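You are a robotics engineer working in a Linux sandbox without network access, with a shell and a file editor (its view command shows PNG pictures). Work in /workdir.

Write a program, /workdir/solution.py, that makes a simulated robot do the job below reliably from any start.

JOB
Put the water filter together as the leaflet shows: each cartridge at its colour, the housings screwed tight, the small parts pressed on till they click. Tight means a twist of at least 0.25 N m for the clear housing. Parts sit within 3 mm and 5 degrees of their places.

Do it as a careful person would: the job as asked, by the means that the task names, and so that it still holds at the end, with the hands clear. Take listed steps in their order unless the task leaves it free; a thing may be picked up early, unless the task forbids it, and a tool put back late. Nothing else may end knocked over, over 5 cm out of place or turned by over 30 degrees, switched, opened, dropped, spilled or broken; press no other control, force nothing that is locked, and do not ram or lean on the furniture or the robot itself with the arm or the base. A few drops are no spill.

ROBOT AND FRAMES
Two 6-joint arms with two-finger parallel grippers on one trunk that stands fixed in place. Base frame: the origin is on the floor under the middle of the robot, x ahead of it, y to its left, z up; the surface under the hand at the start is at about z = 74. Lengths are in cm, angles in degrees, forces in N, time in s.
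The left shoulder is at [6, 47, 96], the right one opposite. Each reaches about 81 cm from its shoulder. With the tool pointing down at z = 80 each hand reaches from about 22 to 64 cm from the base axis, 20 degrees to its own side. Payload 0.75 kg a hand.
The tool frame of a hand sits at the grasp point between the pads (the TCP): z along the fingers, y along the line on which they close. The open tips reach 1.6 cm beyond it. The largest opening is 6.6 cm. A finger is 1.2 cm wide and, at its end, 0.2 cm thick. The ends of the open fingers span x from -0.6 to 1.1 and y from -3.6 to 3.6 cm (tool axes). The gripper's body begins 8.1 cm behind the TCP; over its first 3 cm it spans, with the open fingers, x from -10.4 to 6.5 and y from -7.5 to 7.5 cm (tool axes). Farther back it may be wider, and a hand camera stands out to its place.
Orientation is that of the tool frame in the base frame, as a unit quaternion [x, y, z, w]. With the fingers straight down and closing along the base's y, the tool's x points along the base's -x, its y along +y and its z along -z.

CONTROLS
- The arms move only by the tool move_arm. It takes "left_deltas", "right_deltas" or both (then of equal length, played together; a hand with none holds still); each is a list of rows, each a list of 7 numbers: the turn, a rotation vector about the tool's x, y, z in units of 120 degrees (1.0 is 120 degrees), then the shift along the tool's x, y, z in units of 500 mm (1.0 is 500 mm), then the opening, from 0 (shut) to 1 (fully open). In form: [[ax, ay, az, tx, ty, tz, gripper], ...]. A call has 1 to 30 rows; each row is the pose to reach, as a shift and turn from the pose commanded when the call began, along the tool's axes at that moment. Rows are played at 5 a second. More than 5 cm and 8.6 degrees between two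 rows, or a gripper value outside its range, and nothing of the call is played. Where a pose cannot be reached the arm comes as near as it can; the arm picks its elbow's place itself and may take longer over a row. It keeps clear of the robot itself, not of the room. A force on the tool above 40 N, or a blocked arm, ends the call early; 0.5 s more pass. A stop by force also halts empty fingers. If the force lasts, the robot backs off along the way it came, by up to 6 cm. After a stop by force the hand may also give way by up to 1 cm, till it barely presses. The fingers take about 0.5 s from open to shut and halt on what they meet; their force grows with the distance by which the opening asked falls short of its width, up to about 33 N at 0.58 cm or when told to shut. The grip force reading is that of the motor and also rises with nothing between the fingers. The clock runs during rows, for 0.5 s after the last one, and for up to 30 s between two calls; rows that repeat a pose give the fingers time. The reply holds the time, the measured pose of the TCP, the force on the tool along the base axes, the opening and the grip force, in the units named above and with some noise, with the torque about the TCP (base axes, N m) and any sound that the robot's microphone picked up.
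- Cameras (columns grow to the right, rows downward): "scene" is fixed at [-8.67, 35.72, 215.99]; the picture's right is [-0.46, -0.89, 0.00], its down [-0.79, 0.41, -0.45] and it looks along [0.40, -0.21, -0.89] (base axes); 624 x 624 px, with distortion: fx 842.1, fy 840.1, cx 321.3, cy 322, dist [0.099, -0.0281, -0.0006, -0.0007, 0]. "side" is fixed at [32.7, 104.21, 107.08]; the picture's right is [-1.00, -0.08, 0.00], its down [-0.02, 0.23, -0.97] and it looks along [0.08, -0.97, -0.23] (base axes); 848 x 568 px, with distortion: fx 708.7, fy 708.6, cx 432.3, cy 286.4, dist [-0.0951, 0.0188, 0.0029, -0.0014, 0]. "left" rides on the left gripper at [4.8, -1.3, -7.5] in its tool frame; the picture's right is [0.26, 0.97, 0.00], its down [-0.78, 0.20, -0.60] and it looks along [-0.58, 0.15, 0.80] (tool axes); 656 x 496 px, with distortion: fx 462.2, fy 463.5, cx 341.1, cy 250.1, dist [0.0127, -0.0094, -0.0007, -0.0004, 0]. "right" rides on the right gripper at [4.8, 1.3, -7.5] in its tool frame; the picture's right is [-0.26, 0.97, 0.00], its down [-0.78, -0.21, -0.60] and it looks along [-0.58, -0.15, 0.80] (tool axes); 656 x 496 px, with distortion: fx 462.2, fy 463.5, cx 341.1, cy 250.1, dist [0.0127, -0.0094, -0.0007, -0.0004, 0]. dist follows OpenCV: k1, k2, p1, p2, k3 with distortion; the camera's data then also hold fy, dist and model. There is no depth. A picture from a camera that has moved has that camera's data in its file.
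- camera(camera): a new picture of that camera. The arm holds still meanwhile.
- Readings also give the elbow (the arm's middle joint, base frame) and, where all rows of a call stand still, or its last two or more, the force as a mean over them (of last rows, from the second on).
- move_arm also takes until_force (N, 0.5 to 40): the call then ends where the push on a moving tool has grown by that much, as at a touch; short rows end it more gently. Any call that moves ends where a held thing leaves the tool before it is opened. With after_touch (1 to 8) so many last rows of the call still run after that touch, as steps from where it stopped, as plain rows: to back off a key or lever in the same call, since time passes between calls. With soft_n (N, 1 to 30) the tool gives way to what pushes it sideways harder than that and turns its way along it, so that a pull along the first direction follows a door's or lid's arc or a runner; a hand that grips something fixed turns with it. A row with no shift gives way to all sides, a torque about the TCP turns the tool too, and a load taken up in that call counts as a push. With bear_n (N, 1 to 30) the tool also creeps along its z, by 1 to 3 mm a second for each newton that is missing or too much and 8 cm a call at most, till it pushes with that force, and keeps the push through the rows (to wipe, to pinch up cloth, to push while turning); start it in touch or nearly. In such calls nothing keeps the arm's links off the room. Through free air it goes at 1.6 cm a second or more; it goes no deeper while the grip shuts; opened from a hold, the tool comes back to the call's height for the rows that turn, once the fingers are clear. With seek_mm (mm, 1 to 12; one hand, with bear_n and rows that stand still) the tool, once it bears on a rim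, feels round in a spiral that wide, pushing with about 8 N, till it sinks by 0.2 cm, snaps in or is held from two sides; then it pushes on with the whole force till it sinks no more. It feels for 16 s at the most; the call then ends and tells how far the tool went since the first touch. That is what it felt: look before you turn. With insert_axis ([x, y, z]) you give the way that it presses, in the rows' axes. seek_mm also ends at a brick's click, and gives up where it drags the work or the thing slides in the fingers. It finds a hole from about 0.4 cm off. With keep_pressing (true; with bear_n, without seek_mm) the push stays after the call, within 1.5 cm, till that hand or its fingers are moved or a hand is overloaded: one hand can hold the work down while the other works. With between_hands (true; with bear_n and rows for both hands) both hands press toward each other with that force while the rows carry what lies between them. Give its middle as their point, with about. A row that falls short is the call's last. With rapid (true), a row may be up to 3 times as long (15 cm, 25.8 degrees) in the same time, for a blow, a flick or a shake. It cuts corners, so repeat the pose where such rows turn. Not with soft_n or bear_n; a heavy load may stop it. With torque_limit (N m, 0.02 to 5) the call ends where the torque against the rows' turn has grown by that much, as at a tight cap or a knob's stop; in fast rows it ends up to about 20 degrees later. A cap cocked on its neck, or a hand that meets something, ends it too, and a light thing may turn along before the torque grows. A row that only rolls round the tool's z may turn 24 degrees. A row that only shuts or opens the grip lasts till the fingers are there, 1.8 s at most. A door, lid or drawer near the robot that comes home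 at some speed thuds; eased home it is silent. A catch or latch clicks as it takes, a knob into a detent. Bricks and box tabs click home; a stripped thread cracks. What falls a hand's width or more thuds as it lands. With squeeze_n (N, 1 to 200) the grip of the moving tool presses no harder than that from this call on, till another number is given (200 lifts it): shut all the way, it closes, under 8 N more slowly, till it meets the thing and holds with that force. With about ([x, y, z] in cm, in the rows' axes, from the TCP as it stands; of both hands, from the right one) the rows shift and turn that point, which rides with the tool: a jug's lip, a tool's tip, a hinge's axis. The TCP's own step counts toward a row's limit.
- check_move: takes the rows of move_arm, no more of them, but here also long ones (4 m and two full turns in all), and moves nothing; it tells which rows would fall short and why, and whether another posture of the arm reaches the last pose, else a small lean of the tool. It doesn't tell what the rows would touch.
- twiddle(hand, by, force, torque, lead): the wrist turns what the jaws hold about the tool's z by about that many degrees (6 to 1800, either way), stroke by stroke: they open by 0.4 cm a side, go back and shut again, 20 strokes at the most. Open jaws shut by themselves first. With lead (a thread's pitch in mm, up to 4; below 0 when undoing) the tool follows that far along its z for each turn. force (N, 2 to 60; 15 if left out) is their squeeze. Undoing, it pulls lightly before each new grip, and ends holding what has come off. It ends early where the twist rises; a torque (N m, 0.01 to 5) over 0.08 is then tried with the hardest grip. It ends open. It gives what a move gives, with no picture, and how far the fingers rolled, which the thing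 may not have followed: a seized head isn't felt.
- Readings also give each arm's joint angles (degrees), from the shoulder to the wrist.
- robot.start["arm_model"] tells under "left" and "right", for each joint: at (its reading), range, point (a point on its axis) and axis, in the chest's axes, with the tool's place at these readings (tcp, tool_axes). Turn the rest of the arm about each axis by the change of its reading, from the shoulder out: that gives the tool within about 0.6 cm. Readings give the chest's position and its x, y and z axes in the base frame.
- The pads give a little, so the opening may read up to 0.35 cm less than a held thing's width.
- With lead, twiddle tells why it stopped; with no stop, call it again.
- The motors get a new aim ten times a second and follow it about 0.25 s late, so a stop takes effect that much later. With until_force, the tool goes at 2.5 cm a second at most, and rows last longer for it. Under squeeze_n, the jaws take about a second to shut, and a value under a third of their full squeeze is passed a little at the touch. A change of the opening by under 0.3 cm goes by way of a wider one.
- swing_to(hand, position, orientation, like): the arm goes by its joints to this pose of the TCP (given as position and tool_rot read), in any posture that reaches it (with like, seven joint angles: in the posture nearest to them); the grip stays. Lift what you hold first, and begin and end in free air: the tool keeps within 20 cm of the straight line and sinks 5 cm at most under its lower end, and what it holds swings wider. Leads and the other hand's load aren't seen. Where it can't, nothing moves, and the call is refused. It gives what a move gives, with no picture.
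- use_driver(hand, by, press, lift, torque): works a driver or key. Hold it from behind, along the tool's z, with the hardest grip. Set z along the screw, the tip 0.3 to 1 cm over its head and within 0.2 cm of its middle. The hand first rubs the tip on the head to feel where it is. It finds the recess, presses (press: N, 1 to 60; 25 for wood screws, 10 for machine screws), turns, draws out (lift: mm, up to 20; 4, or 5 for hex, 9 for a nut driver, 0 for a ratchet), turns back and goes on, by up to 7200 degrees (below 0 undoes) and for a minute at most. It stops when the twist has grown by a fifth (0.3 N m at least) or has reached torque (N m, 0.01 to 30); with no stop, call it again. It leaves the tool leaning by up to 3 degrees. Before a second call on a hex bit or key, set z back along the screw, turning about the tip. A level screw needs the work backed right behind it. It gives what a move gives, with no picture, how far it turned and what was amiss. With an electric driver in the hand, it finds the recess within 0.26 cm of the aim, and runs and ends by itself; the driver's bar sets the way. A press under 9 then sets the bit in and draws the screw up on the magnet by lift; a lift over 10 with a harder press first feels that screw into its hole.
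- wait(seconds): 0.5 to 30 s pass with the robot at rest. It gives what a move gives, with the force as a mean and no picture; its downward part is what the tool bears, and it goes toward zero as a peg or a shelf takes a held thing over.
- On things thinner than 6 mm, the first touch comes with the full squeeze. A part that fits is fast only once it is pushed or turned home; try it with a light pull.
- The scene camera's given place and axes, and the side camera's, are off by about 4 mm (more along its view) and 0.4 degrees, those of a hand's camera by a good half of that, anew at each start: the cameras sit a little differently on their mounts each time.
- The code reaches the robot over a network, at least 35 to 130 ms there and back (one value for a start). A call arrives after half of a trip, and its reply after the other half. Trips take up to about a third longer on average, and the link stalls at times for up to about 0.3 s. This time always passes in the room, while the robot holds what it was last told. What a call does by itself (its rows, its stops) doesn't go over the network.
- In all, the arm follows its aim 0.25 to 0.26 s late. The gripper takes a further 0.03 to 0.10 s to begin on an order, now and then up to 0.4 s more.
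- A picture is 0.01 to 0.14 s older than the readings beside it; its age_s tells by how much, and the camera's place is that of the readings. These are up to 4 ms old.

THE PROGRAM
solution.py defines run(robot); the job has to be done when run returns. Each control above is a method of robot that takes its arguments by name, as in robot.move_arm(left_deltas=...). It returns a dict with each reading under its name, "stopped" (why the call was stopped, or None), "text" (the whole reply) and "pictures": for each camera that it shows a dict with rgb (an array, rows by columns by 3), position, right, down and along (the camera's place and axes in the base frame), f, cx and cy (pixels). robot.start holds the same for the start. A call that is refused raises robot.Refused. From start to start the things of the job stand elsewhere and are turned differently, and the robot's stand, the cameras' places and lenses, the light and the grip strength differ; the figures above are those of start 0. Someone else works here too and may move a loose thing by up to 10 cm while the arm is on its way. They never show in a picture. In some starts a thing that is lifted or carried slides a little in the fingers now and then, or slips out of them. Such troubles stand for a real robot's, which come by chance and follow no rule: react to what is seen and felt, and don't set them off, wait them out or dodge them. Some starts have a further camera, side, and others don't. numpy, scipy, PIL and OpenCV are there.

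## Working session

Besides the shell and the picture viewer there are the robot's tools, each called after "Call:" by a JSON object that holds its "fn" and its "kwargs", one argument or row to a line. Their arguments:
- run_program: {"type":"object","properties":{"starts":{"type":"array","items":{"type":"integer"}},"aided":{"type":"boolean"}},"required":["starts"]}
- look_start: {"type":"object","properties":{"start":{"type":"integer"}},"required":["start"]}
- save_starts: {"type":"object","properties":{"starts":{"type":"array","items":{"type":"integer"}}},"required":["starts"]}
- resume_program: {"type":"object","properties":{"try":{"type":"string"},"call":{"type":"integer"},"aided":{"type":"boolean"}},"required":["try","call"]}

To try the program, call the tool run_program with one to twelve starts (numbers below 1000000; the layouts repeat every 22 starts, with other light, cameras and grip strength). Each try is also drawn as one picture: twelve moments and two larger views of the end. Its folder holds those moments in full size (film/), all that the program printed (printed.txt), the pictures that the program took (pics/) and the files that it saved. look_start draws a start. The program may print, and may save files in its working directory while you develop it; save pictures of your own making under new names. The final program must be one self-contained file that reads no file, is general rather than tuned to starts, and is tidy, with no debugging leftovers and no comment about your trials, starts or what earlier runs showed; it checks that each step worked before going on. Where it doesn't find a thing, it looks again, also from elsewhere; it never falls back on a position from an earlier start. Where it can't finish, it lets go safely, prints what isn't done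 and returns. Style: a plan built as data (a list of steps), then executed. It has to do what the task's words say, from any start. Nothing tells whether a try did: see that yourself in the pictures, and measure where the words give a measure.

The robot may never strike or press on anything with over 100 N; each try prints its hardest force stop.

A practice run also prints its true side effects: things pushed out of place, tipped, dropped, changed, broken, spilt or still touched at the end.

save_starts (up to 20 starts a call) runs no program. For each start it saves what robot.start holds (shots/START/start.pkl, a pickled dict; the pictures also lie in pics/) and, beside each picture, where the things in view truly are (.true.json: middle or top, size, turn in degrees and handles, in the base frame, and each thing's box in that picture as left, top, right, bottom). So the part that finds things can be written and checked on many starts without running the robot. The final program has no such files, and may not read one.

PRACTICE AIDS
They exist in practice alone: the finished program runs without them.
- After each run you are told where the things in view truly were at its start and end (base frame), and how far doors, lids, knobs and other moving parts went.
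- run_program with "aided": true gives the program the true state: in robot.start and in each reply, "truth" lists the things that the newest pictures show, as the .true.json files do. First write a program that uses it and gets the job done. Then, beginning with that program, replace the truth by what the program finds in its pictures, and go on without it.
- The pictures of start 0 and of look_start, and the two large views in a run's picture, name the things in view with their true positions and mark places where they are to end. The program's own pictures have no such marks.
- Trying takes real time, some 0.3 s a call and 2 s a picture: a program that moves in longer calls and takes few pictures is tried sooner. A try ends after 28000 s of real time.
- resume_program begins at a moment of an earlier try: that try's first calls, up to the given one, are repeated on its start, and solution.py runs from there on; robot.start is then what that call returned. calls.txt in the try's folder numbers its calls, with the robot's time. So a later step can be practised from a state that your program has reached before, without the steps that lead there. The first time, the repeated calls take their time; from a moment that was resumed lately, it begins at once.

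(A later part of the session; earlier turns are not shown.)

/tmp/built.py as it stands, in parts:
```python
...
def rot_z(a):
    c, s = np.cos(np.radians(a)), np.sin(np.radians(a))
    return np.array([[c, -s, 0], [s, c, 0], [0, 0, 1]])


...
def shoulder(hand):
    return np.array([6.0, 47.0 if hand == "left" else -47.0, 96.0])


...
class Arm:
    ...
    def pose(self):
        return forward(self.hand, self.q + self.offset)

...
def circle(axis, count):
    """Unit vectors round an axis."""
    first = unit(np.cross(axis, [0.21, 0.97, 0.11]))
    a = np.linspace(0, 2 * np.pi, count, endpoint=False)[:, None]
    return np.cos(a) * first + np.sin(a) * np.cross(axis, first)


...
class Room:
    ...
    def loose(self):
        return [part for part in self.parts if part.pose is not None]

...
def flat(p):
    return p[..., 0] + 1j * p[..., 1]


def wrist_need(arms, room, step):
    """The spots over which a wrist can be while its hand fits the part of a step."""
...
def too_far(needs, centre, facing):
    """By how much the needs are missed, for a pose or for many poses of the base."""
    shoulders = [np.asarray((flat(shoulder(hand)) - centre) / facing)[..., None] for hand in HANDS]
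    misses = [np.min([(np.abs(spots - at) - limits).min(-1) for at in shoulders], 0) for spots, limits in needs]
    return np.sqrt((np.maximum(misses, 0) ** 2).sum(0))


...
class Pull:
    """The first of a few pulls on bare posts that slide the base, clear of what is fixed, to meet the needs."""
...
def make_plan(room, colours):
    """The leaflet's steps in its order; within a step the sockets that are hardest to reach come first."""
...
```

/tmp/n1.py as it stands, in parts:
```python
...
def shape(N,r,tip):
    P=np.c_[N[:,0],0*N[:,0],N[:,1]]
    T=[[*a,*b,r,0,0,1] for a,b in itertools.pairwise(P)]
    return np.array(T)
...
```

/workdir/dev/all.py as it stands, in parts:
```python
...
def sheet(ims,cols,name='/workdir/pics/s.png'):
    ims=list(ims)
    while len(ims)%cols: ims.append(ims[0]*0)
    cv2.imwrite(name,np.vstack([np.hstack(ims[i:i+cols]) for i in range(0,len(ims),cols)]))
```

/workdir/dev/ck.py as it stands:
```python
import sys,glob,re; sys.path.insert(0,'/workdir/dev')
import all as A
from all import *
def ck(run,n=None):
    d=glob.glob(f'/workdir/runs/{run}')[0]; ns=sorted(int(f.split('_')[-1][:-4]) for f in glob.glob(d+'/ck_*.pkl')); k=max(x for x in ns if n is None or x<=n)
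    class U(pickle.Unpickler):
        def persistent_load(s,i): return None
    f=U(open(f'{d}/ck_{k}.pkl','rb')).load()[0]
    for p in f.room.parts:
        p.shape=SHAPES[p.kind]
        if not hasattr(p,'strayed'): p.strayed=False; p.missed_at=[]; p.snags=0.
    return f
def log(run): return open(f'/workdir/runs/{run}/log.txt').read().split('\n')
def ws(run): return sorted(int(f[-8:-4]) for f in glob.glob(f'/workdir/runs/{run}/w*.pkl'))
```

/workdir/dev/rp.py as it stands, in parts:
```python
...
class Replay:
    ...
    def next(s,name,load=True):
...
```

Call:
{"fn": "run_program", "kwargs": {
  "starts": [134,135,136,137,141,143,144,148,150,151]
}}

```text
start 134: the program ran to its end; ended at 1844 s after 1001 calls; force stops 0; side effects: none; picture: runs/033_start134/film.png
truly, at the start (base frame, cm): filter base middle [60.6, 8.5, 76.7], turned 92.0 degrees; red seal middle [43.5, 42.7, 75.8], turned 95.0 degrees; sediment cartridge middle [38.2, 27.2, 77.9], turned -34.0 degrees; blue end cap middle [71.7, 38.2, 75.1], turned 18.0 degrees; red seal middle [52.5, 43.5, 75.8], turned 95.0 degrees; carbon cartridge middle [49.6, 30.6, 77.9], turned 111.0 degrees; blue end cap middle [44.8, 12.8, 75.2], turned -169.0 degrees; red seal middle [61.4, 44.3, 75.8], turned 95.0 degrees; mineral cartridge middle [60.6, 32.7, 77.9], turned 157.0 degrees; blue end cap middle [43.7, -16.2, 75.1], turned -64.0 degrees; clear housing middle [48.0, -25.5, 78.8], turned -67.0 degrees; clear housing middle [55.4, -14.3, 78.8], turned 92.0 degrees; clear housing middle [61.1, -24.8, 78.8], turned -169.0 degrees; swan neck spout middle [45.2, 2.5, 81.8], turned 134.0 degrees; flow knob middle [68.4, -18.2, 75.2], turned 112.0 degrees; green inlet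 elbow middle [44.2, -7.8, 75.5], turned 180.0 degrees
truly, at the end (base frame, cm): filter base middle [60.7, 8.4, 76.7], turned 92.0 degrees; red seal middle [57.9, 13.2, 77.8], turned -24.0 degrees; sediment cartridge middle [58.6, -3.7, 81.5], turned -143.0 degrees; blue end cap middle [58.2, 4.8, 85.7], turned -20.0 degrees; red seal middle [58.7, -3.8, 77.8], turned 69.0 degrees; carbon cartridge middle [58.3, 4.8, 81.5], turned -27.0 degrees; blue end cap middle [57.8, 13.3, 85.7], turned -63.0 degrees; red seal middle [58.4, 4.8, 77.8], turned 146.0 degrees; mineral cartridge middle [57.9, 13.3, 81.5], turned 139.0 degrees; blue end cap middle [58.6, -3.7, 85.7], turned 59.0 degrees; clear housing middle [58.7, -3.7, 82.8], turned 48.0 degrees; clear housing middle [58.3, 4.7, 82.8], turned 166.0 degrees; clear housing middle [57.9, 13.2, 82.8], turned -103.0 degrees; swan neck spout middle [57.0, 24.0, 85.4], turned 91.0 degrees; flow knob middle [64.1, 22.0, 78.9], turned -35.0 degrees; green inlet elbow middle [65.9, -7.0, 79.2], turned 93.0 degrees
The drain cap goes on early: the housings will shut its post in.
Trying again: the black knob is not where it was.

start 135: the program ran to its end; ended at 2041 s after 1119 calls; force stops 0; side effects: none; picture: runs/033_start135/film.png
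truly, at the start (base frame, cm): filter base middle [60.0, 10.2, 76.7], turned 88.0 degrees; red seal middle [47.9, 45.4, 75.8], turned 99.0 degrees; sediment cartridge middle [35.6, 22.1, 77.9], turned 91.0 degrees; blue end cap middle [48.1, -4.3, 75.1], turned 84.0 degrees; red seal middle [56.8, 46.8, 75.8], turned 99.0 degrees; carbon cartridge middle [51.4, 32.0, 77.9], turned 90.0 degrees; blue end cap middle [41.3, 30.6, 75.1], turned 130.0 degrees; red seal middle [65.7, 48.2, 75.8], turned 99.0 degrees; mineral cartridge middle [61.7, 32.7, 77.9], turned 73.0 degrees; blue end cap middle [39.7, 3.5, 75.1], turned 116.0 degrees; clear housing middle [34.4, -16.4, 78.8], turned 86.0 degrees; clear housing middle [53.7, -15.0, 78.8], turned 97.0 degrees; clear housing middle [65.6, -25.5, 78.8], turned -40.0 degrees; swan neck spout middle [67.2, -14.6, 81.8], turned -116.0 degrees; flow knob middle [41.2, -3.2, 75.2], turned -112.0 degrees; green inlet elbow middle [37.9, 11.8, 75.5], turned 75.0 degrees
truly, at the end (base frame, cm): filter base middle [55.9, 13.7, 76.7], turned 100.0 degrees; red seal middle [52.6, 18.2, 77.8], turned -170.0 degrees; sediment cartridge middle [55.6, 1.4, 81.5], turned 12.0 degrees; blue end cap middle [54.1, 9.8, 85.7], turned 104.0 degrees; red seal middle [55.5, 1.4, 77.8], turned 155.0 degrees; carbon cartridge middle [54.1, 9.8, 81.5], turned -31.0 degrees; blue end cap middle [52.7, 18.1, 85.7], turned 30.0 degrees; red seal middle [54.1, 9.9, 77.8], turned 161.0 degrees; mineral cartridge middle [52.6, 18.2, 81.5], turned 62.0 degrees; blue end cap middle [55.6, 1.4, 85.7], turned 99.0 degrees; clear housing middle [55.5, 1.5, 82.8], turned -34.0 degrees; clear housing middle [52.6, 18.2, 82.8], turned 151.0 degrees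; clear housing middle [54.0, 9.8, 82.8], turned 21.0 degrees; swan neck spout middle [50.2, 28.8, 85.4], turned 100.0 degrees; flow knob middle [57.5, 27.7, 78.9], turned -43.0 degrees; green inlet elbow middle [63.1, -0.9, 79.2], turned 97.0 degrees
Trying again: the arm was stopped.
Trying again: the green elbow sits amiss.
Trying again: a pose is out of reach.

start 136: the program ran to its end; ended at 1739 s after 972 calls; force stops 0; side effects: none; picture: runs/033_start136/film.png
truly, at the start (base frame, cm): filter base middle [56.7, 8.8, 76.7], turned -90.0 degrees; red seal middle [53.1, 44.0, 75.8], turned 106.0 degrees; sediment cartridge middle [35.6, 40.6, 77.9], turned -68.0 degrees; blue end cap middle [28.2, 1.9, 75.1], turned 3.0 degrees; red seal middle [61.8, 46.5, 75.8], turned 106.0 degrees; carbon cartridge middle [37.8, 28.4, 77.9], turned 161.0 degrees; blue end cap middle [50.3, 32.9, 75.1], turned 22.0 degrees; red seal middle [70.4, 48.9, 75.8], turned 106.0 degrees; mineral cartridge middle [64.2, 33.9, 77.9], turned 169.0 degrees; blue end cap middle [36.4, 15.0, 75.1], turned -70.0 degrees; clear housing middle [46.6, -18.9, 78.8], turned -73.0 degrees; clear housing middle [44.6, -4.4, 78.8], turned -93.0 degrees; clear housing middle [66.9, -18.9, 78.8], turned 70.0 degrees; swan neck spout middle [34.0, -13.9, 81.8], turned -127.0 degrees; flow knob middle [31.7, -30.9, 75.2], turned -169.0 degrees; green inlet elbow middle [58.3, -21.7, 75.5], turned 41.0 degrees
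truly, at the end (base frame, cm): filter base middle [56.8, 8.6, 76.7], turned -90.0 degrees; red seal middle [59.3, 3.6, 77.8], turned -37.0 degrees; sediment cartridge middle [59.3, 20.6, 81.5], turned 2.0 degrees; blue end cap middle [59.2, 12.2, 85.7], turned 143.0 degrees; red seal middle [59.2, 12.1, 77.8], turned 166.0 degrees; carbon cartridge middle [59.2, 12.2, 81.5], turned -110.0 degrees; blue end cap middle [59.2, 3.7, 85.7], turned 102.0 degrees; red seal middle [59.3, 20.6, 77.8], turned 103.0 degrees; mineral cartridge middle [59.2, 3.7, 81.5], turned 158.0 degrees; blue end cap middle [59.3, 20.5, 85.7], turned 59.0 degrees; clear housing middle [59.3, 12.1, 82.8], turned -161.0 degrees; clear housing middle [59.3, 3.6, 82.8], turned -67.0 degrees; clear housing middle [59.3, 20.6, 82.8], turned -114.0 degrees; swan neck spout middle [59.7, -7.2, 85.4], turned -90.0 degrees; flow knob middle [52.7, -4.9, 78.9], turned -70.0 degrees; green inlet elbow middle [52.2, 24.2, 79.2], turned -91.0 degrees
Trying again: the green elbow is not where it was.

start 137: the program ran to its end; ended at 1969 s after 1114 calls; force stops 0; side effects: none; picture: runs/033_start137/film.png
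truly, at the start (base frame, cm): filter base middle [61.4, 11.6, 76.7], turned 91.0 degrees; red seal middle [54.8, 47.2, 75.8], turned 74.0 degrees; sediment cartridge middle [34.8, 26.8, 77.9], turned 93.0 degrees; blue end cap middle [42.7, 28.0, 75.2], turned -170.0 degrees; red seal middle [63.5, 44.7, 75.8], turned 74.0 degrees; carbon cartridge middle [55.4, 33.2, 77.9], turned -84.0 degrees; blue end cap middle [41.2, 43.0, 75.1], turned 160.0 degrees; red seal middle [72.1, 42.1, 75.8], turned 74.0 degrees; mineral cartridge middle [74.3, 33.6, 77.9], turned 116.0 degrees; blue end cap middle [46.9, -1.4, 75.1], turned 44.0 degrees; clear housing middle [45.9, -9.6, 78.8], turned 60.0 degrees; clear housing middle [61.0, -13.5, 78.8], turned 122.0 degrees; clear housing middle [53.3, -22.5, 78.8], turned 176.0 degrees; swan neck spout middle [39.2, -30.5, 81.8], turned 177.0 degrees; flow knob middle [35.1, 15.8, 75.2], turned 73.0 degrees; green inlet elbow middle [44.3, 6.0, 75.5], turned -84.0 degrees
truly, at the end (base frame, cm): filter base middle [55.8, 12.0, 76.7], turned 99.0 degrees; red seal middle [55.2, -0.2, 77.8], turned 154.0 degrees; sediment cartridge middle [55.3, -0.2, 81.5], turned -175.0 degrees; blue end cap middle [55.3, -0.3, 85.7], turned 57.0 degrees; red seal middle [53.9, 8.2, 77.8], turned 133.0 degrees; carbon cartridge middle [54.0, 8.2, 81.5], turned 6.0 degrees; blue end cap middle [54.0, 8.2, 85.7], turned -130.0 degrees; red seal middle [52.6, 16.5, 77.8], turned 61.0 degrees; mineral cartridge middle [52.6, 16.6, 81.5], turned 93.0 degrees; blue end cap middle [52.7, 16.6, 85.7], turned 80.0 degrees; clear housing middle [55.2, -0.2, 82.8], turned 145.0 degrees; clear housing middle [53.9, 8.2, 82.8], turned 163.0 degrees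; clear housing middle [52.5, 16.6, 82.8], turned -131.0 degrees; swan neck spout middle [50.3, 27.2, 85.4], turned 100.0 degrees; flow knob middle [57.6, 26.0, 78.9], turned -167.0 degrees; green inlet elbow middle [62.8, -2.6, 79.2], turned 100.0 degrees
Trying again: the blue end cap is not where it was.

start 141: the program ran to its end; ended at 2052 s after 1189 calls; force stops 0; side effects: none; picture: runs/033_start141/film.png
truly, at the start (base frame, cm): filter base middle [64.7, -12.1, 76.7], turned -90.0 degrees; red seal middle [52.6, 23.0, 75.8], turned 100.0 degrees; sediment cartridge middle [30.0, 0.2, 77.9], turned 80.0 degrees; blue end cap middle [52.4, -32.8, 75.1], turned -91.0 degrees; red seal middle [61.5, 24.5, 75.8], turned 100.0 degrees; carbon cartridge middle [58.5, 12.9, 77.9], turned -145.0 degrees; blue end cap middle [33.4, 10.4, 75.1], turned 32.0 degrees; red seal middle [70.4, 26.0, 75.8], turned 100.0 degrees; mineral cartridge middle [65.9, 12.3, 77.9], turned -90.0 degrees; blue end cap middle [38.9, -0.6, 75.1], turned -103.0 degrees; clear housing middle [38.2, -31.9, 78.8], turned 154.0 degrees; clear housing middle [52.1, -47.7, 78.8], turned -20.0 degrees; clear housing middle [63.2, -38.2, 78.8], turned -40.0 degrees; swan neck spout middle [40.3, -43.7, 81.8], turned 102.0 degrees; flow knob middle [51.7, -20.1, 75.2], turned 85.0 degrees; green inlet elbow middle [40.8, -9.8, 75.5], turned 92.0 degrees
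truly, at the end (base frame, cm): filter base middle [59.9, -14.6, 76.7], turned -86.0 degrees; red seal middle [62.8, -19.4, 77.8], turned -52.0 degrees; sediment cartridge middle [61.6, -2.5, 81.5], turned -31.0 degrees; blue end cap middle [61.6, -2.5, 85.7], turned 75.0 degrees; red seal middle [61.5, -2.4, 77.8], turned 130.0 degrees; carbon cartridge middle [62.2, -10.9, 81.5], turned 40.0 degrees; blue end cap middle [62.2, -10.9, 85.7], turned -3.0 degrees; red seal middle [62.2, -11.0, 77.8], turned -9.0 degrees; mineral cartridge middle [62.8, -19.4, 81.5], turned -5.0 degrees; blue end cap middle [62.9, -19.4, 85.7], turned -131.0 degrees; clear housing middle [62.7, -19.4, 82.8], turned -111.0 degrees; clear housing middle [61.5, -2.4, 82.8], turned 105.0 degrees; clear housing middle [62.1, -10.9, 82.8], turned -43.0 degrees; swan neck spout middle [64.0, -30.2, 85.4], turned -85.0 degrees; flow knob middle [56.9, -28.3, 78.9], turned 58.0 degrees; green inlet elbow middle [54.2, 0.6, 79.2], turned -87.0 degrees
Trying again: a pose is out of reach.

start 143: the program ran to its end; ended at 1860 s after 1087 calls; force stops 0; side effects: none; picture: runs/033_start143/film.png
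truly, at the start (base frame, cm): filter base middle [65.7, 15.9, 76.7], turned -94.0 degrees; red seal middle [44.7, 51.8, 75.8], turned 77.0 degrees; sediment cartridge middle [37.8, 31.0, 77.9], turned 67.0 degrees; blue end cap middle [43.2, 8.0, 75.1], turned 89.0 degrees; red seal middle [53.4, 49.8, 75.8], turned 77.0 degrees; carbon cartridge middle [57.9, 37.9, 77.9], turned 66.0 degrees; blue end cap middle [42.0, 18.0, 75.1], turned 170.0 degrees; red seal middle [62.2, 47.9, 75.8], turned 77.0 degrees; mineral cartridge middle [69.4, 38.8, 77.9], turned -145.0 degrees; blue end cap middle [48.8, 37.0, 75.1], turned 155.0 degrees; clear housing middle [55.0, -20.0, 78.8], turned 104.0 degrees; clear housing middle [58.8, -10.5, 78.8], turned 90.0 degrees; clear housing middle [65.4, -19.0, 78.8], turned -20.0 degrees; swan neck spout middle [29.3, -2.5, 81.8], turned -112.0 degrees; flow knob middle [49.8, 7.2, 75.2], turned 25.0 degrees; green inlet elbow middle [36.2, 16.4, 75.5], turned 170.0 degrees
truly, at the end (base frame, cm): filter base middle [63.6, 17.1, 76.7], turned -98.0 degrees; red seal middle [67.7, 28.6, 77.8], turned -141.0 degrees; sediment cartridge middle [67.6, 28.7, 81.5], turned -170.0 degrees; blue end cap middle [67.7, 28.6, 85.7], turned 21.0 degrees; red seal middle [66.6, 20.3, 77.8], turned 169.0 degrees; carbon cartridge middle [66.5, 20.3, 81.5], turned 39.0 degrees; blue end cap middle [65.5, 11.9, 85.7], turned -57.0 degrees; red seal middle [65.4, 11.8, 77.8], turned 124.0 degrees; mineral cartridge middle [65.4, 11.9, 81.5], turned -163.0 degrees; blue end cap middle [66.6, 20.3, 85.7], turned -104.0 degrees; clear housing middle [65.4, 11.8, 82.8], turned -121.0 degrees; clear housing middle [66.6, 20.2, 82.8], turned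 -153.0 degrees; clear housing middle [67.7, 28.7, 82.8], turned 126.0 degrees; swan neck spout middle [64.4, 1.0, 85.4], turned -98.0 degrees; flow knob middle [57.8, 4.3, 78.9], turned -44.0 degrees; green inlet elbow middle [61.2, 33.2, 79.2], turned -98.0 degrees
Trying again: the red seal is not where it was.

start 144: the program ran to its end; ended at 1734 s after 1003 calls; force stops 0; side effects: none; picture: runs/033_start144/film.png
truly, at the start (base frame, cm): filter base middle [61.1, 6.4, 76.7], turned -93.0 degrees; red seal middle [41.9, 38.2, 75.8], turned 97.0 degrees; sediment cartridge middle [39.2, 29.1, 77.9], turned -38.0 degrees; blue end cap middle [35.2, 1.3, 75.1], turned 146.0 degrees; red seal middle [50.8, 39.2, 75.8], turned 97.0 degrees; carbon cartridge middle [58.8, 29.1, 77.9], turned 83.0 degrees; blue end cap middle [41.9, -3.0, 75.1], turned -78.0 degrees; red seal middle [59.8, 40.3, 75.8], turned 97.0 degrees; mineral cartridge middle [78.9, 27.3, 77.9], turned 97.0 degrees; blue end cap middle [43.0, 2.7, 75.1], turned 6.0 degrees; clear housing middle [42.3, -20.0, 78.8], turned -139.0 degrees; clear housing middle [56.8, -17.5, 78.8], turned -20.0 degrees; clear housing middle [70.1, -19.2, 78.8], turned -106.0 degrees; swan neck spout middle [59.9, -30.2, 81.8], turned -93.0 degrees; flow knob middle [30.9, -19.1, 75.2], turned 46.0 degrees; green inlet elbow middle [42.1, 19.4, 75.5], turned 149.0 degrees
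truly, at the end (base frame, cm): filter base middle [59.6, 8.2, 76.7], turned -97.0 degrees; red seal middle [63.5, 19.8, 77.8], turned -180.0 degrees; sediment cartridge middle [63.5, 19.9, 81.5], turned -145.0 degrees; blue end cap middle [61.4, 3.0, 85.7], turned 80.0 degrees; red seal middle [62.4, 11.4, 77.8], turned -32.0 degrees; carbon cartridge middle [62.4, 11.5, 81.5], turned 87.0 degrees; blue end cap middle [62.4, 11.5, 85.7], turned -64.0 degrees; red seal middle [61.4, 3.0, 77.8], turned -19.0 degrees; mineral cartridge middle [61.4, 3.1, 81.5], turned 101.0 degrees; blue end cap middle [63.5, 19.9, 85.7], turned 29.0 degrees; clear housing middle [61.4, 3.0, 82.8], turned 116.0 degrees; clear housing middle [62.5, 11.4, 82.8], turned 31.0 degrees; clear housing middle [63.5, 19.8, 82.8], turned 41.0 degrees; swan neck spout middle [60.6, -7.8, 85.4], turned -96.0 degrees; flow knob middle [53.9, -4.6, 78.9], turned -71.0 degrees; green inlet elbow middle [57.0, 24.3, 79.2], turned -98.0 degrees

start 148: the program ran to its end; ended at 1934 s after 1091 calls; force stops 0; side effects: none; picture: runs/033_start148/film.png
truly, at the start (base frame, cm): filter base middle [59.1, -9.6, 76.7], turned -97.0 degrees; red seal middle [45.0, 23.4, 75.8], turned 91.0 degrees; sediment cartridge middle [50.9, 15.4, 77.9], turned 81.0 degrees; blue end cap middle [55.1, 31.6, 75.1], turned 145.0 degrees; red seal middle [54.0, 23.5, 75.8], turned 91.0 degrees; carbon cartridge middle [63.8, 13.0, 77.9], turned 97.0 degrees; blue end cap middle [33.9, 16.4, 75.1], turned -38.0 degrees; red seal middle [63.0, 23.6, 75.8], turned 91.0 degrees; mineral cartridge middle [73.5, 17.7, 77.9], turned 159.0 degrees; blue end cap middle [33.6, -6.7, 75.1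], turned 131.0 degrees; clear housing middle [39.5, -22.5, 78.8], turned -109.0 degrees; clear housing middle [50.5, -37.9, 78.8], turned 5.0 degrees; clear housing middle [64.0, -36.8, 78.8], turned -15.0 degrees; swan neck spout middle [25.2, -36.2, 81.8], turned 172.0 degrees; flow knob middle [42.9, 15.8, 75.2], turned 161.0 degrees; green inlet elbow middle [43.3, -34.1, 75.5], turned -145.0 degrees
truly, at the end (base frame, cm): filter base middle [57.7, -9.0, 76.7], turned -92.0 degrees; red seal middle [60.0, -14.1, 77.8], turned 29.0 degrees; sediment cartridge middle [60.6, 2.9, 81.5], turned 60.0 degrees; blue end cap middle [60.1, -14.1, 85.7], turned -45.0 degrees; red seal middle [60.3, -5.6, 77.8], turned 113.0 degrees; carbon cartridge middle [60.3, -5.6, 81.5], turned -53.0 degrees; blue end cap middle [60.7, 2.9, 85.7], turned 80.0 degrees; red seal middle [60.5, 2.9, 77.8], turned 129.0 degrees; mineral cartridge middle [60.1, -14.1, 81.5], turned -27.0 degrees; blue end cap middle [60.4, -5.6, 85.7], turned -130.0 degrees; clear housing middle [60.3, -5.6, 82.8], turned 3.0 degrees; clear housing middle [60.5, 2.9, 82.8], turned 126.0 degrees; clear housing middle [60.0, -14.1, 82.8], turned 7.0 degrees; swan neck spout middle [60.2, -24.9, 85.4], turned -92.0 degrees; flow knob middle [53.2, -22.4, 78.9], turned -139.0 degrees; green inlet elbow middle [53.6, 6.7, 79.2], turned -92.0 degrees

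start 150: the program ran to its end; ended at 1909 s after 1058 calls; force stops 0; side effects: none; picture: runs/033_start150/film.png
truly, at the start (base frame, cm): filter base middle [56.1, -13.5, 76.7], turned -89.0 degrees; red seal middle [56.2, 19.5, 75.8], turned 116.0 degrees; sediment cartridge middle [34.9, 3.1, 77.9], turned -108.0 degrees; blue end cap middle [29.8, 13.9, 75.1], turned 90.0 degrees; red seal middle [64.3, 23.4, 75.8], turned 116.0 degrees; carbon cartridge middle [44.0, 12.2, 77.9], turned 123.0 degrees; blue end cap middle [37.3, -7.3, 75.1], turned 126.0 degrees; red seal middle [72.4, 27.4, 75.8], turned 116.0 degrees; mineral cartridge middle [57.3, 9.0, 77.9], turned 167.0 degrees; blue end cap middle [26.4, -0.6, 75.1], turned -171.0 degrees; clear housing middle [40.0, -44.1, 78.8], turned -34.0 degrees; clear housing middle [50.4, -37.0, 78.8], turned 78.0 degrees; clear housing middle [71.8, -41.0, 78.8], turned -58.0 degrees; swan neck spout middle [39.4, -22.4, 81.8], turned 92.0 degrees; flow knob middle [62.5, -48.2, 75.2], turned -35.0 degrees; green inlet elbow middle [62.3, -36.8, 75.5], turned -19.0 degrees
truly, at the end (base frame, cm): filter base middle [56.2, -13.3, 76.7], turned -90.0 degrees; red seal middle [58.7, -9.8, 77.8], turned -37.0 degrees; sediment cartridge middle [58.7, -1.3, 81.5], turned -49.0 degrees; blue end cap middle [58.7, -9.8, 85.7], turned 49.0 degrees; red seal middle [58.8, -18.2, 77.8], turned 112.0 degrees; carbon cartridge middle [58.7, -9.8, 81.5], turned 83.0 degrees; blue end cap middle [58.7, -18.3, 85.7], turned -168.0 degrees; red seal middle [58.8, -1.3, 77.8], turned 128.0 degrees; mineral cartridge middle [58.7, -18.3, 81.5], turned 0.0 degrees; blue end cap middle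 [58.8, -1.3, 85.7], turned 58.0 degrees; clear housing middle [58.7, -9.8, 82.8], turned -113.0 degrees; clear housing middle [58.7, -18.3, 82.8], turned -105.0 degrees; clear housing middle [58.7, -1.3, 82.8], turned -15.0 degrees; swan neck spout middle [59.3, -29.1, 85.4], turned -89.0 degrees; flow knob middle [52.2, -26.8, 78.9], turned -171.0 degrees; green inlet elbow middle [51.6, 2.3, 79.2], turned -91.0 degrees
Trying again: the red seal is not where it was.
Trying again: the arm was stopped.
Trying again: the arm was stopped.

start 151: the program ran to its end; ended at 1648 s after 937 calls; force stops 0; side effects: none; picture: runs/033_start151/film.png
truly, at the start (base frame, cm): filter base middle [58.9, 10.1, 76.7], turned -90.0 degrees; red seal middle [55.6, 45.3, 75.8], turned 90.0 degrees; sediment cartridge middle [33.7, 23.0, 77.9], turned 128.0 degrees; blue end cap middle [36.0, 10.3, 75.1], turned 101.0 degrees; red seal middle [64.6, 45.2, 75.8], turned 90.0 degrees; carbon cartridge middle [42.0, 33.5, 77.9], turned 2.0 degrees; blue end cap middle [47.0, 6.5, 75.5], turned 93.0 degrees; red seal middle [73.6, 45.2, 75.8], turned 90.0 degrees; mineral cartridge middle [63.6, 34.5, 77.9], turned 85.0 degrees; blue end cap middle [32.4, -0.9, 75.1], turned 70.0 degrees; clear housing middle [36.5, -17.8, 78.8], turned -26.0 degrees; clear housing middle [55.1, -17.0, 78.8], turned 3.0 degrees; clear housing middle [63.1, -19.3, 78.8], turned 82.0 degrees; swan neck spout middle [39.6, -28.6, 81.8], turned 100.0 degrees; flow knob middle [42.4, 22.8, 75.2], turned -82.0 degrees; green inlet elbow middle [46.9, 0.2, 75.5], turned -77.0 degrees
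truly, at the end (base frame, cm): filter base middle [58.7, 10.0, 76.7], turned -90.0 degrees; red seal middle [61.2, 5.0, 77.8], turned 162.0 degrees; sediment cartridge middle [61.2, 22.1, 81.5], turned 37.0 degrees; blue end cap middle [61.2, 5.1, 85.7], turned 1.0 degrees; red seal middle [61.2, 13.6, 77.8], turned 137.0 degrees; carbon cartridge middle [61.2, 13.6, 81.5], turned -129.0 degrees; blue end cap middle [61.2, 13.6, 85.7], turned 102.0 degrees; red seal middle [61.3, 21.9, 77.8], turned 59.0 degrees; mineral cartridge middle [61.2, 5.1, 81.5], turned 124.0 degrees; blue end cap middle [61.2, 22.0, 85.7], turned 109.0 degrees; clear housing middle [61.2, 5.0, 82.8], turned -17.0 degrees; clear housing middle [61.2, 13.5, 82.8], turned 44.0 degrees; clear housing middle [61.3, 22.0, 82.8], turned 144.0 degrees; swan neck spout middle [61.7, -5.8, 85.4], turned -89.0 degrees; flow knob middle [54.7, -3.5, 78.9], turned 167.0 degrees; green inlet elbow middle [54.2, 25.7, 79.2], turned -91.0 degrees
Trying again: there is no clear way.
```

```bash
cd /workdir; sed -n 1,45p runs/033_start134/log.txt | cut -c1-170; for s in 135 137; do echo == $s; grep -n "too far\|early\|pick yellow\|seated yellow" runs/033_start$s/log.txt | cut -c1-170; done
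```

```text
  42 survey 0.33 0.71 [60.47 8.67 77.65] 92.34 ([-1.30 0.12 0.01 4.38 0.74 -0.25] [0.31 -0.20 0.24 -0.47 -0.07 -0.48])
  42 found red seal 0.62 ([61.23 44.50 75.65] [0.00 0.00 1.00] 0.00)
  42 found red seal 0.55 ([52.13 43.78 75.65] [0.00 0.00 1.00] 0.00)
  42 found red seal 0.54 ([43.55 42.75 75.65] [0.00 0.00 1.00] 0.00)
  42 found orange cartridge 0.67 ([60.53 32.95 74.05] [0.00 0.00 1.00] 0.00)
  42 found black cartridge 0.79 ([49.33 30.85 74.05] [0.00 0.00 1.00] 0.00)
  42 found white cartridge 0.47 ([38.30 27.35 74.05] [0.00 0.00 1.00] 0.00)
  42 found clear housing 0.69 ([47.93 -25.33 74.05] [0.00 0.00 1.00] 0.00)
  42 found clear housing 0.68 ([61.05 -24.62 74.05] [0.00 0.00 1.00] 0.00)
  42 found clear housing 0.68 ([55.28 -14.13 74.05] [0.00 0.00 1.00] 0.00)
  42 found blue end cap 0.76 ([43.55 -16.22 74.05] [0.00 0.00 1.00] 0.00)
  42 found blue end cap 0.63 ([44.62 12.83 74.05] [0.00 0.00 1.00] 0.00)
  42 found blue end cap 0.63 ([71.55 38.37 74.05] [0.00 0.00 1.00] 0.00)
  42 found yellow drain cap 0.79 ([35.50 -4.50 74.05] [0.00 0.00 1.00] 0.00)
  42 found green elbow 0.71 ([43.55 -7.65 74.05] [0.00 0.00 1.00] 0.00)
  42 found black knob 0.60 ([68.23 -18.15 74.05] [0.00 0.00 1.00] 0.00)
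  42 found chrome spout 0.31 ([46.88 1.10 74.05] [0.00 0.00 1.00] 135.00)
== checkpoint 42 t=56.8 real=116 ('seal', 'red', (-12.0, 2.5), 0) mem=320 cpu=17
  42 early (drain cap)
== checkpoint 42 t=56.8 real=130 ('drain cap', 'yellow', (0.8, -4.8), 0) mem=320 cpu=22
== checkpoint 42 t=56.8 real=131 ('drain cap', 'yellow', (0.8, -4.8), 0) mem=320 cpu=22
  42 pick yellow drain cap [35.50 -4.50 74.05] left 1.30 41 10 0.54 True
  46 base [-0.18 0.04 0.03] -0.32 0.56
  48 locate yellow drain cap [-0.13 0.07 0.01] [-0.00 0.00 0.00] 0.52 0.67 1.00
  49 room to grasp 5.63
  52 locate yellow drain cap [-0.06 0.06 0.18] [-0.00 -0.00 0.00] 0.59 0.67 1.00
  52 room to grasp 5.75
  54 come to grasp [-0.06 -0.03 0.08] [0.04 -0.45 -0.03]
  55 at grasp [-0.06 -0.03 0.08] [0.04 -0.45 -0.03] [-2.90 4.70 1.30] 0.99
  56 closed 1.87 1.94 [-0.10 0.09 0.08] [0.19 -0.34 0.07]
  58 in hand [0.03 -0.01 -0.06] [-0.00 -0.00 0.00] 0.55 1
  58 next stop 0.09 [65.06 9.67 77.68] True
  61 in hand [-0.00 0.00 0.04] [-0.00 0.00 0.00] 0.55 1
  66 offer [0.00 0.00 0.00] [0.05 0.01 0.43] 1.10 [-2.10 1.20 1.40]
  68 press 4 [0.02 0.02 0.09] [2.10 -1.70 8.80] 
   [69 t=124.0] heard: snap
  69 press 8 [-0.01 0.04 -0.02] [6.10 -3.80 10.90] snap
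  76 base [0.02 0.04 0.01] 0.07 0.55
  76 seated yellow drain cap [-0.03 -0.01 0.02] [-0.00 0.00 -0.00] 0.61 0.72
== checkpoint 76 t=133.1 real=190 ('seal', 'red', (-12.0, 2.5), 0) mem=320 cpu=27
  76 pick red seal [52.13 43.78 75.65] left 0.19 55 250 7.23 True
  78 locate red seal [-0.03 0.01 -0.06] [-0.00 0.00 0.00] 0.65 0.87 1.00
  79 room to grasp 8.55
  82 locate red seal [0.07 0.00 -0.09] [-0.00 -0.00 0.00] 0.83 0.82 1.00
  82 room to grasp 8.52
== 135
19:  40 early ()
402: 901 too far 11.28 0.00 left (13.50 3.00) 26 [-3.83 3.21 0.00]
412: 927 too far 2.16 0.00 left (13.50 3.00) 26 [-1.88 0.68 0.00]
418: 945 pick yellow drain cap [27.45 -15.00 73.81] right 1.30 18 180 12.32 False
431: 975 pick yellow drain cap [27.48 8.69 73.81] left 1.70 41 340 6.77 True
455:1019 pick yellow drain cap [32.05 18.86 73.81] left 1.70 48 110 7.05 True
470:1050 seated yellow drain cap [-0.01 0.02 -0.10] [0.00 0.00 -0.00] 0.73 0.64
== 137
19:  42 early ()
352: 794 too far 3.11 0.00 left (13.50 -4.00) 26 [-3.00 0.00 0.00]
358: 813 too far 4.18 0.00 left (13.50 -4.00) 34 [3.83 -3.21 0.00]
364: 830 too far 2.54 0.00 right (-15.00 -4.60) 61 [-3.00 0.00 0.00]
465: 926 too far 9.16 0.00 left (13.50 3.00) 26 [-5.00 0.00 0.00]
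497: 953 too far 3.52 0.23 left (13.50 -4.00) 26 [-2.30 1.93 0.00]
520: 972 pick yellow drain cap [74.68 -21.30 74.38] right 1.70 48 20 17.78 False
547: 994 pick yellow drain cap [36.67 -5.06 74.38] left 1.70 55 110 6.87 True
584:1026 seated yellow drain cap [0.01 0.04 0.03] [-0.00 -0.00 0.00] 0.62 0.70
```

View /workdir/runs/033_start134/film.png

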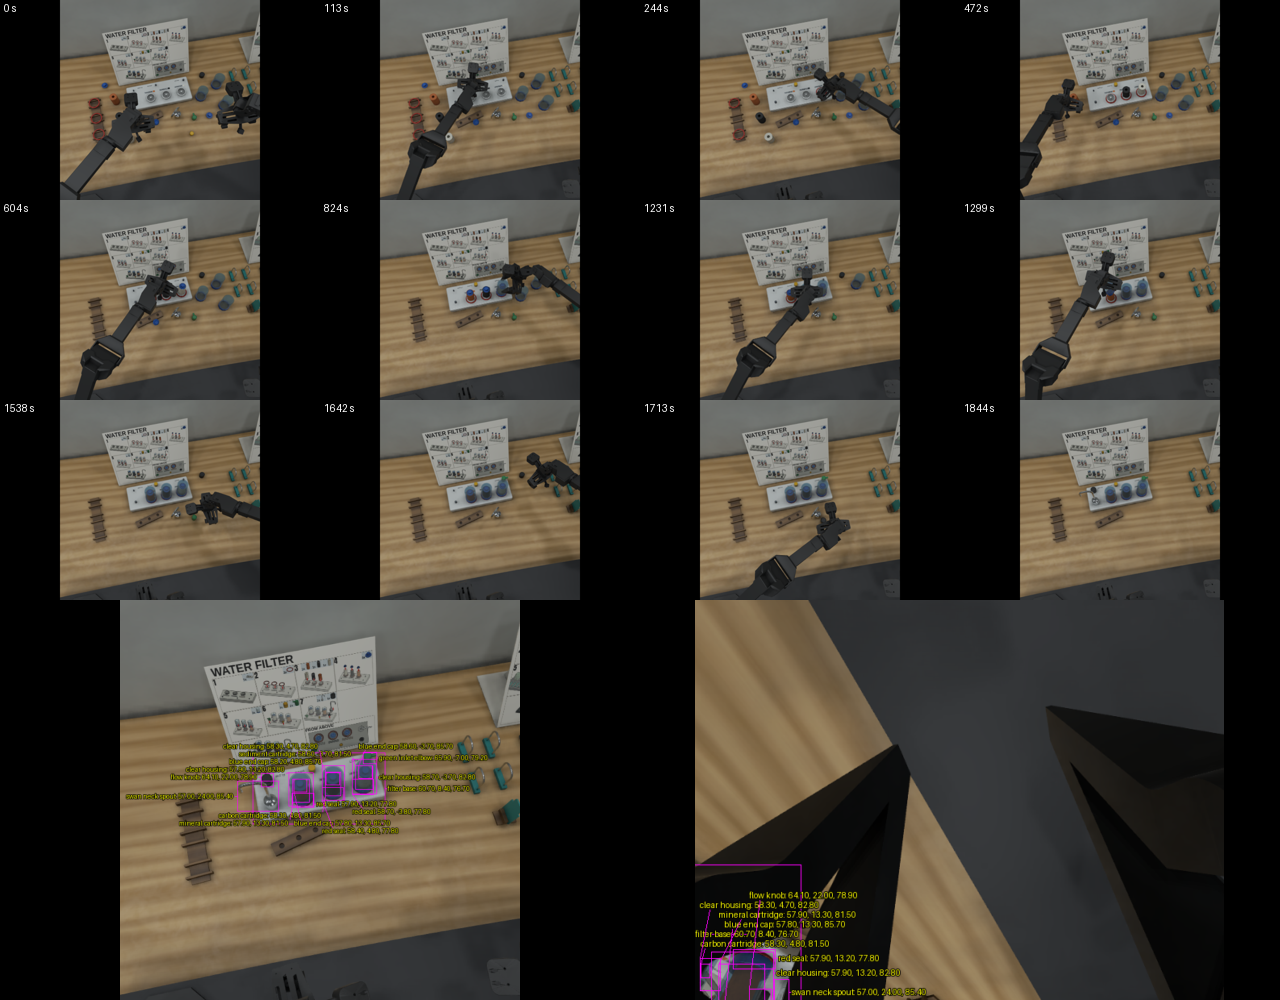

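```bash
cd /workdir && cat > /tmp/m1.py <<'E'
from ck import *
def draw(room,bases=(),name=None,extra=()):
    S=7; im=np.full((70*S,110*S,3),255,np.uint8)
    px=lambda p:(int((60-p[1])*S),int((92-p[0])*S))
    for p in room.fixed: cv2.circle(im,px(p),1,(0,0,0) if p[2]<room.base[0][2] else (190,190,190),-1)
    for p in room.fixed[room.fixed[:,2]<room.base[0][2]]: cv2.circle(im,px(p),1,(0,0,0),-1)
    for part in room.loose(): cv2.circle(im,px(part.pose[0]),int(part.shape[:,6].max()*S),(0,160,0),1)
    for k,b in enumerate([room.base,*bases]):
        c=(255,0,0) if k==0 else (0,0,255)
        P=[px(b[0]+b[1]@[x*17.5,y*7,0]) for x,y in((1,1),(1,-1),(-1,-1),(-1,1))]; cv2.polylines(im,[np.array(P)],True,c,1)
        for at in SOCKETS: cv2.circle(im,px(b[0]+b[1]@[*at,0]),int(2.87*S),c,1)
        for at in POSTS.values(): cv2.circle(im,px(b[0]+b[1]@[*at,0]),4,c,-1)
    for h in HANDS: cv2.circle(im,px(shoulder(h)),int(55*S),(0,140,255),1)
    for p in extra: cv2.circle(im,px(p),2,(255,0,255),-1)
    return im
def finished(room,upto='housing'):
    room=copy.deepcopy(room); plan=make_plan(room,('orange','black','white'))
    for step in plan:
        if step.kind=='drain cap': return room,step
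        part=next(p for p in room.parts if (p.kind,p.colour)==step[:2] and not p.seat)
        part.pose,part.step,part.seat=None,step,(np.r_[step.at,SEATS[step.kind].end],rot_z(step.yaw))
if __name__=='__main__':
  ims=[]
  for s in (134,135,137):
    f=ck(f'033_start{s}',45); room,step=finished(f.room); need=wrist_need(f.arms,room,step); t=time.time(); p=Pull(f.arms,room,[need])
    print(s,too_far([need],flat(room.base[0]),flat(room.base[1][:,0])),p.missed,len(need[0]),time.time()-t)
    ims.append(draw(room,[p.bases[-1]],extra=[room.base[0]+room.base[1]@[z.real,z.imag,0] for z in need[0][1:]]))
  sheet(ims,2)
E
dev/py /tmp/m1.py
```

```text
134 12.791836651371689 5.861833338861786 40 0.8631851673126221
135 11.20374673999293 0.0 75 0.7590904235839844
137 8.638621863698347 0.0 173 0.7734642028808594
```

View /workdir/pics/s.png

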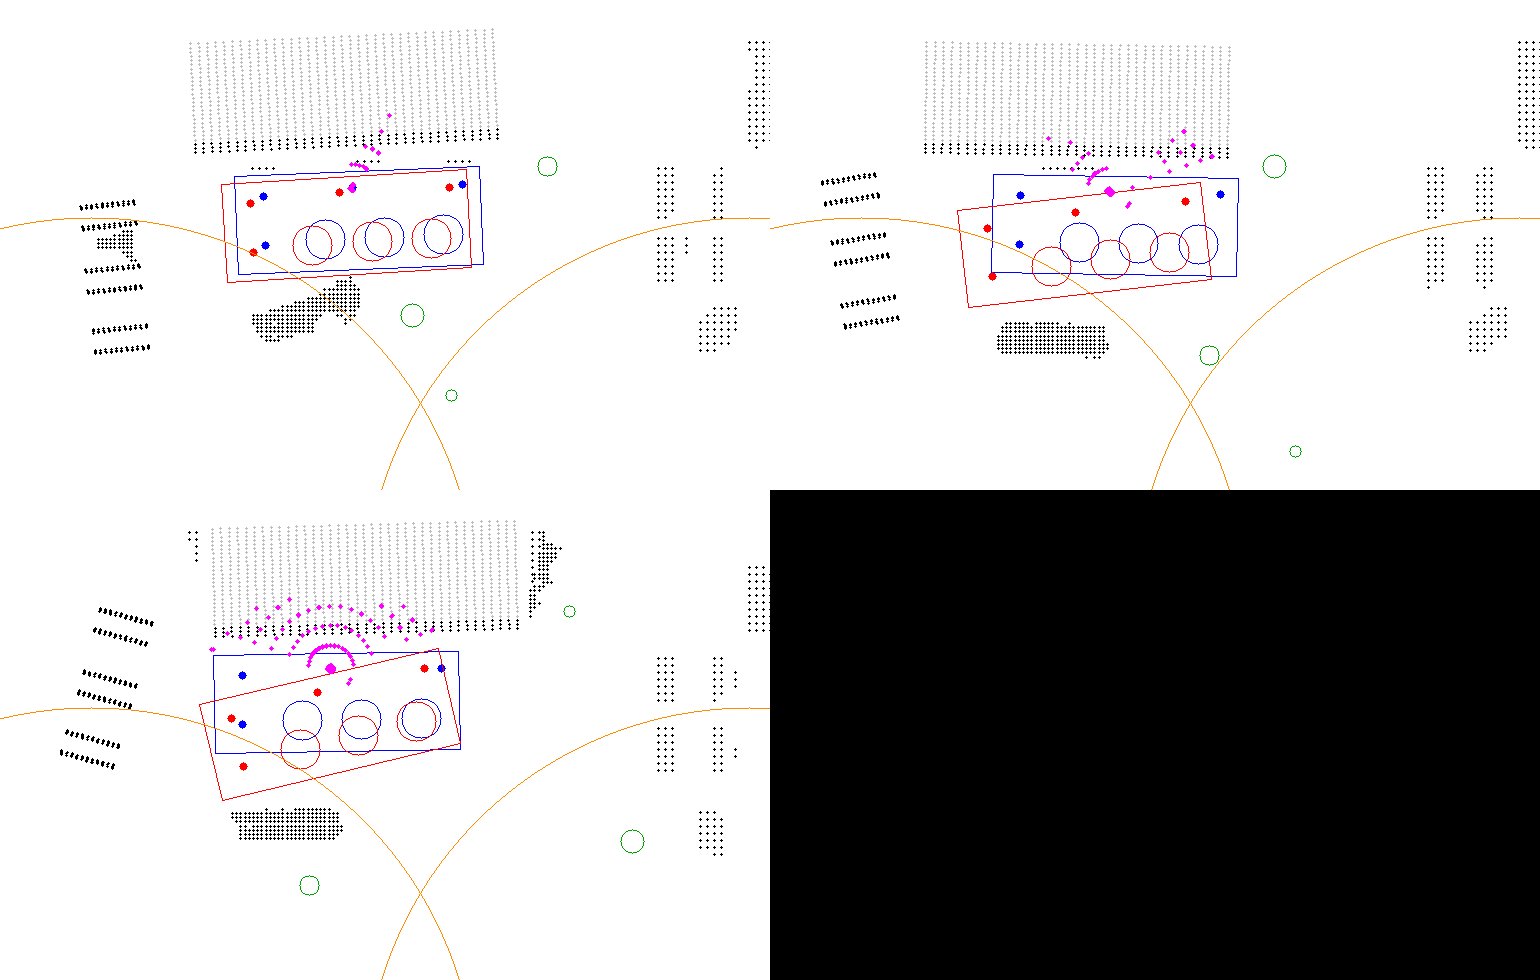

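```bash
cd /workdir && cat dev/sv.py; ls runs/033_start134 | head -30; cat dev/live.py
```

```text
# development only: the survey of a recorded run, up to the search for the parts
from rp import *
def peek(r):
    at=r.f.tell(); k,kw,o=pickle.load(r.f); r.f.seek(at); return k,kw,o
def tour(f,arm,poses):
    r=f.robot; views=[]; moved=False
    while True:
        k,kw,o=peek(r)
        if k=='move_arm' and arm.hand+'_deltas' in kw or k=='swing_to' and kw['hand']==arm.hand: arm.read(r.next(k)); moved=True
        elif k=='camera' and kw['camera']==arm.hand:
            v=f.cameras[arm].snap()
            if moved: views.append(v)
        else: return views
Lookout.tour=tour
class Stop(Exception): pass
def surveyed(run):
    r=Replay(run); f=Fitter(r); old=Lookout.find_parts; got=[]
    def grab(s,view,wit,ways): got.extend([view,wit]); raise Stop
    Lookout.find_parts=grab
    try: f.survey()
    except Stop: pass
    Lookout.find_parts=old; f.robot=None
    for a in f.arms: a.robot=None
    for v in [got[0]]+got[1]:
        for k in ('tones','hues','tints','grain'): v.__dict__.pop(k,None)
        v.clear=v.clear.astype(np.uint8)
    return f,*got
def load(start):
    f,v,w=pickle.load(open(f'/workdir/keep/sv_{start}.pkl','rb'))
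    for x in [v]+w: x.clear=x.clear.astype(np.float32)
    f.room.parts=[Part(*k) for k in PARTS]
    return f,v,w
if __name__=='__main__':
    for run in sys.argv[1:]: pickle.dump(surveyed(run),open(f'/workdir/keep/sv_{run.split("start")[1]}.pkl','wb'))
calls.pkl
calls.txt
ck_1000.pkl
ck_138.pkl
ck_174.pkl
ck_208.pkl
ck_237.pkl
ck_266.pkl
ck_295.pkl
ck_331.pkl
ck_367.pkl
ck_403.pkl
ck_42.pkl
ck_535.pkl
ck_684.pkl
ck_76.pkl
ck_829.pkl
ck_894.pkl
ck_966.pkl
film
film.png
log.txt
pics
printed.txt
solution.py
v0048_locate.jpg
v0052_locate.jpg
v0058_held.jpg
v0061_held.jpg
v0074_seated.jpg
# development only: logging, pictures and checkpoints round the real program
import all as A
from all import *
from hook import *
import hook,traceback,resource
ST=dict(robot=None,n=0)
def fmt(x):
    if isinstance(x,(float,np.floating)): return f'{x:.2f}'
    if isinstance(x,np.ndarray): return '['+' '.join(fmt(v) for v in x)+']'
    if isinstance(x,(tuple,list)): return '('+' '.join(fmt(v) for v in x)+')'
    return str(x)
def note(*a): say(f"{ST['robot'].n:4d}",*map(fmt,a))
def shot(v,Ts,name=''):
    im=bright(v); n=ST['robot'].n
    for T in Ts:
        for p in v.project(outline(v,T,np.vstack(Ts),6)[0]): cv2.circle(im,tuple((p*8).round().astype(int)),6,(255,0,255),-1,cv2.LINE_AA,3)
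    cv2.imwrite(f'v{v.call:04d}_{name}.jpg',im[::-1,::-1])
A.note,A.shot=note,shot
_look=Lookout.look
def look(s):
    v=_look(s); v.call=s.robot.n
    d={k:x for k,x in v.__dict__.items() if k not in('clear','rgb')}; d['png']=cv2.imencode('.png',v.rgb)[1]; d['held']=s.held; d['part']=s.part and s.part.name; d['hand']=s.arm.hand
    pickle.dump(d,open(f'w{v.call:04d}.pkl','wb')); return v
Lookout.look=look
_persist=A.persist
def persist(f,action,tries=12):
    step=getattr(action,'args',[None])[0]
    if f.room: checkpoint(f.robot,(f,ST.get('plan')),f'{step and tuple(step)} mem={resource.getrusage(0).ru_maxrss//1000} cpu={time.process_time():.0f}')
    if step and ST.get('until') and ST['until'](step): raise SystemError('stop here')
    if step and f.robot.truth and ST.get('truth'): pass
    return _persist(f,action,tries)
A.persist=persist
_mp=A.shut_in
def shut_in(arms,room,plan):
    e=_mp(arms,room,plan); ST['plan']=e+[s for s in plan if s not in e]; note('early',[s.kind for s in e]); return e
A.shut_in=shut_in
def go(robot,until=None,resume=None,only=None):
    robot=ST['robot']=Spy(robot); ST['until']=until
    try:
        if resume:
            f,plan=restore(robot,*resume); ST['plan']=plan
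            if plan is None:
                plan=make_plan(f.room,('white','black','orange')); persist(f,functools.partial(f.draw_base_near,plan[0])); shut_in(f.arms,f.room,plan); plan=ST['plan']
            for step in plan:
                if any(p.seat and p.step==step for p in f.room.parts) or only and not only(step): continue
                if step.kind in POSTS: persist(f,functools.partial(f.draw_base_near,step))
                persist(f,functools.partial(f.fit,step))
            persist(f,f.park)
        else: A.run(robot)
    except BaseException as e: say(traceback.format_exc() if not isinstance(e,SystemError) else 'stopped'); print('ended by',repr(e))
    say(f'== end t={robot.t} real={time.time()-T0:.0f}')
```

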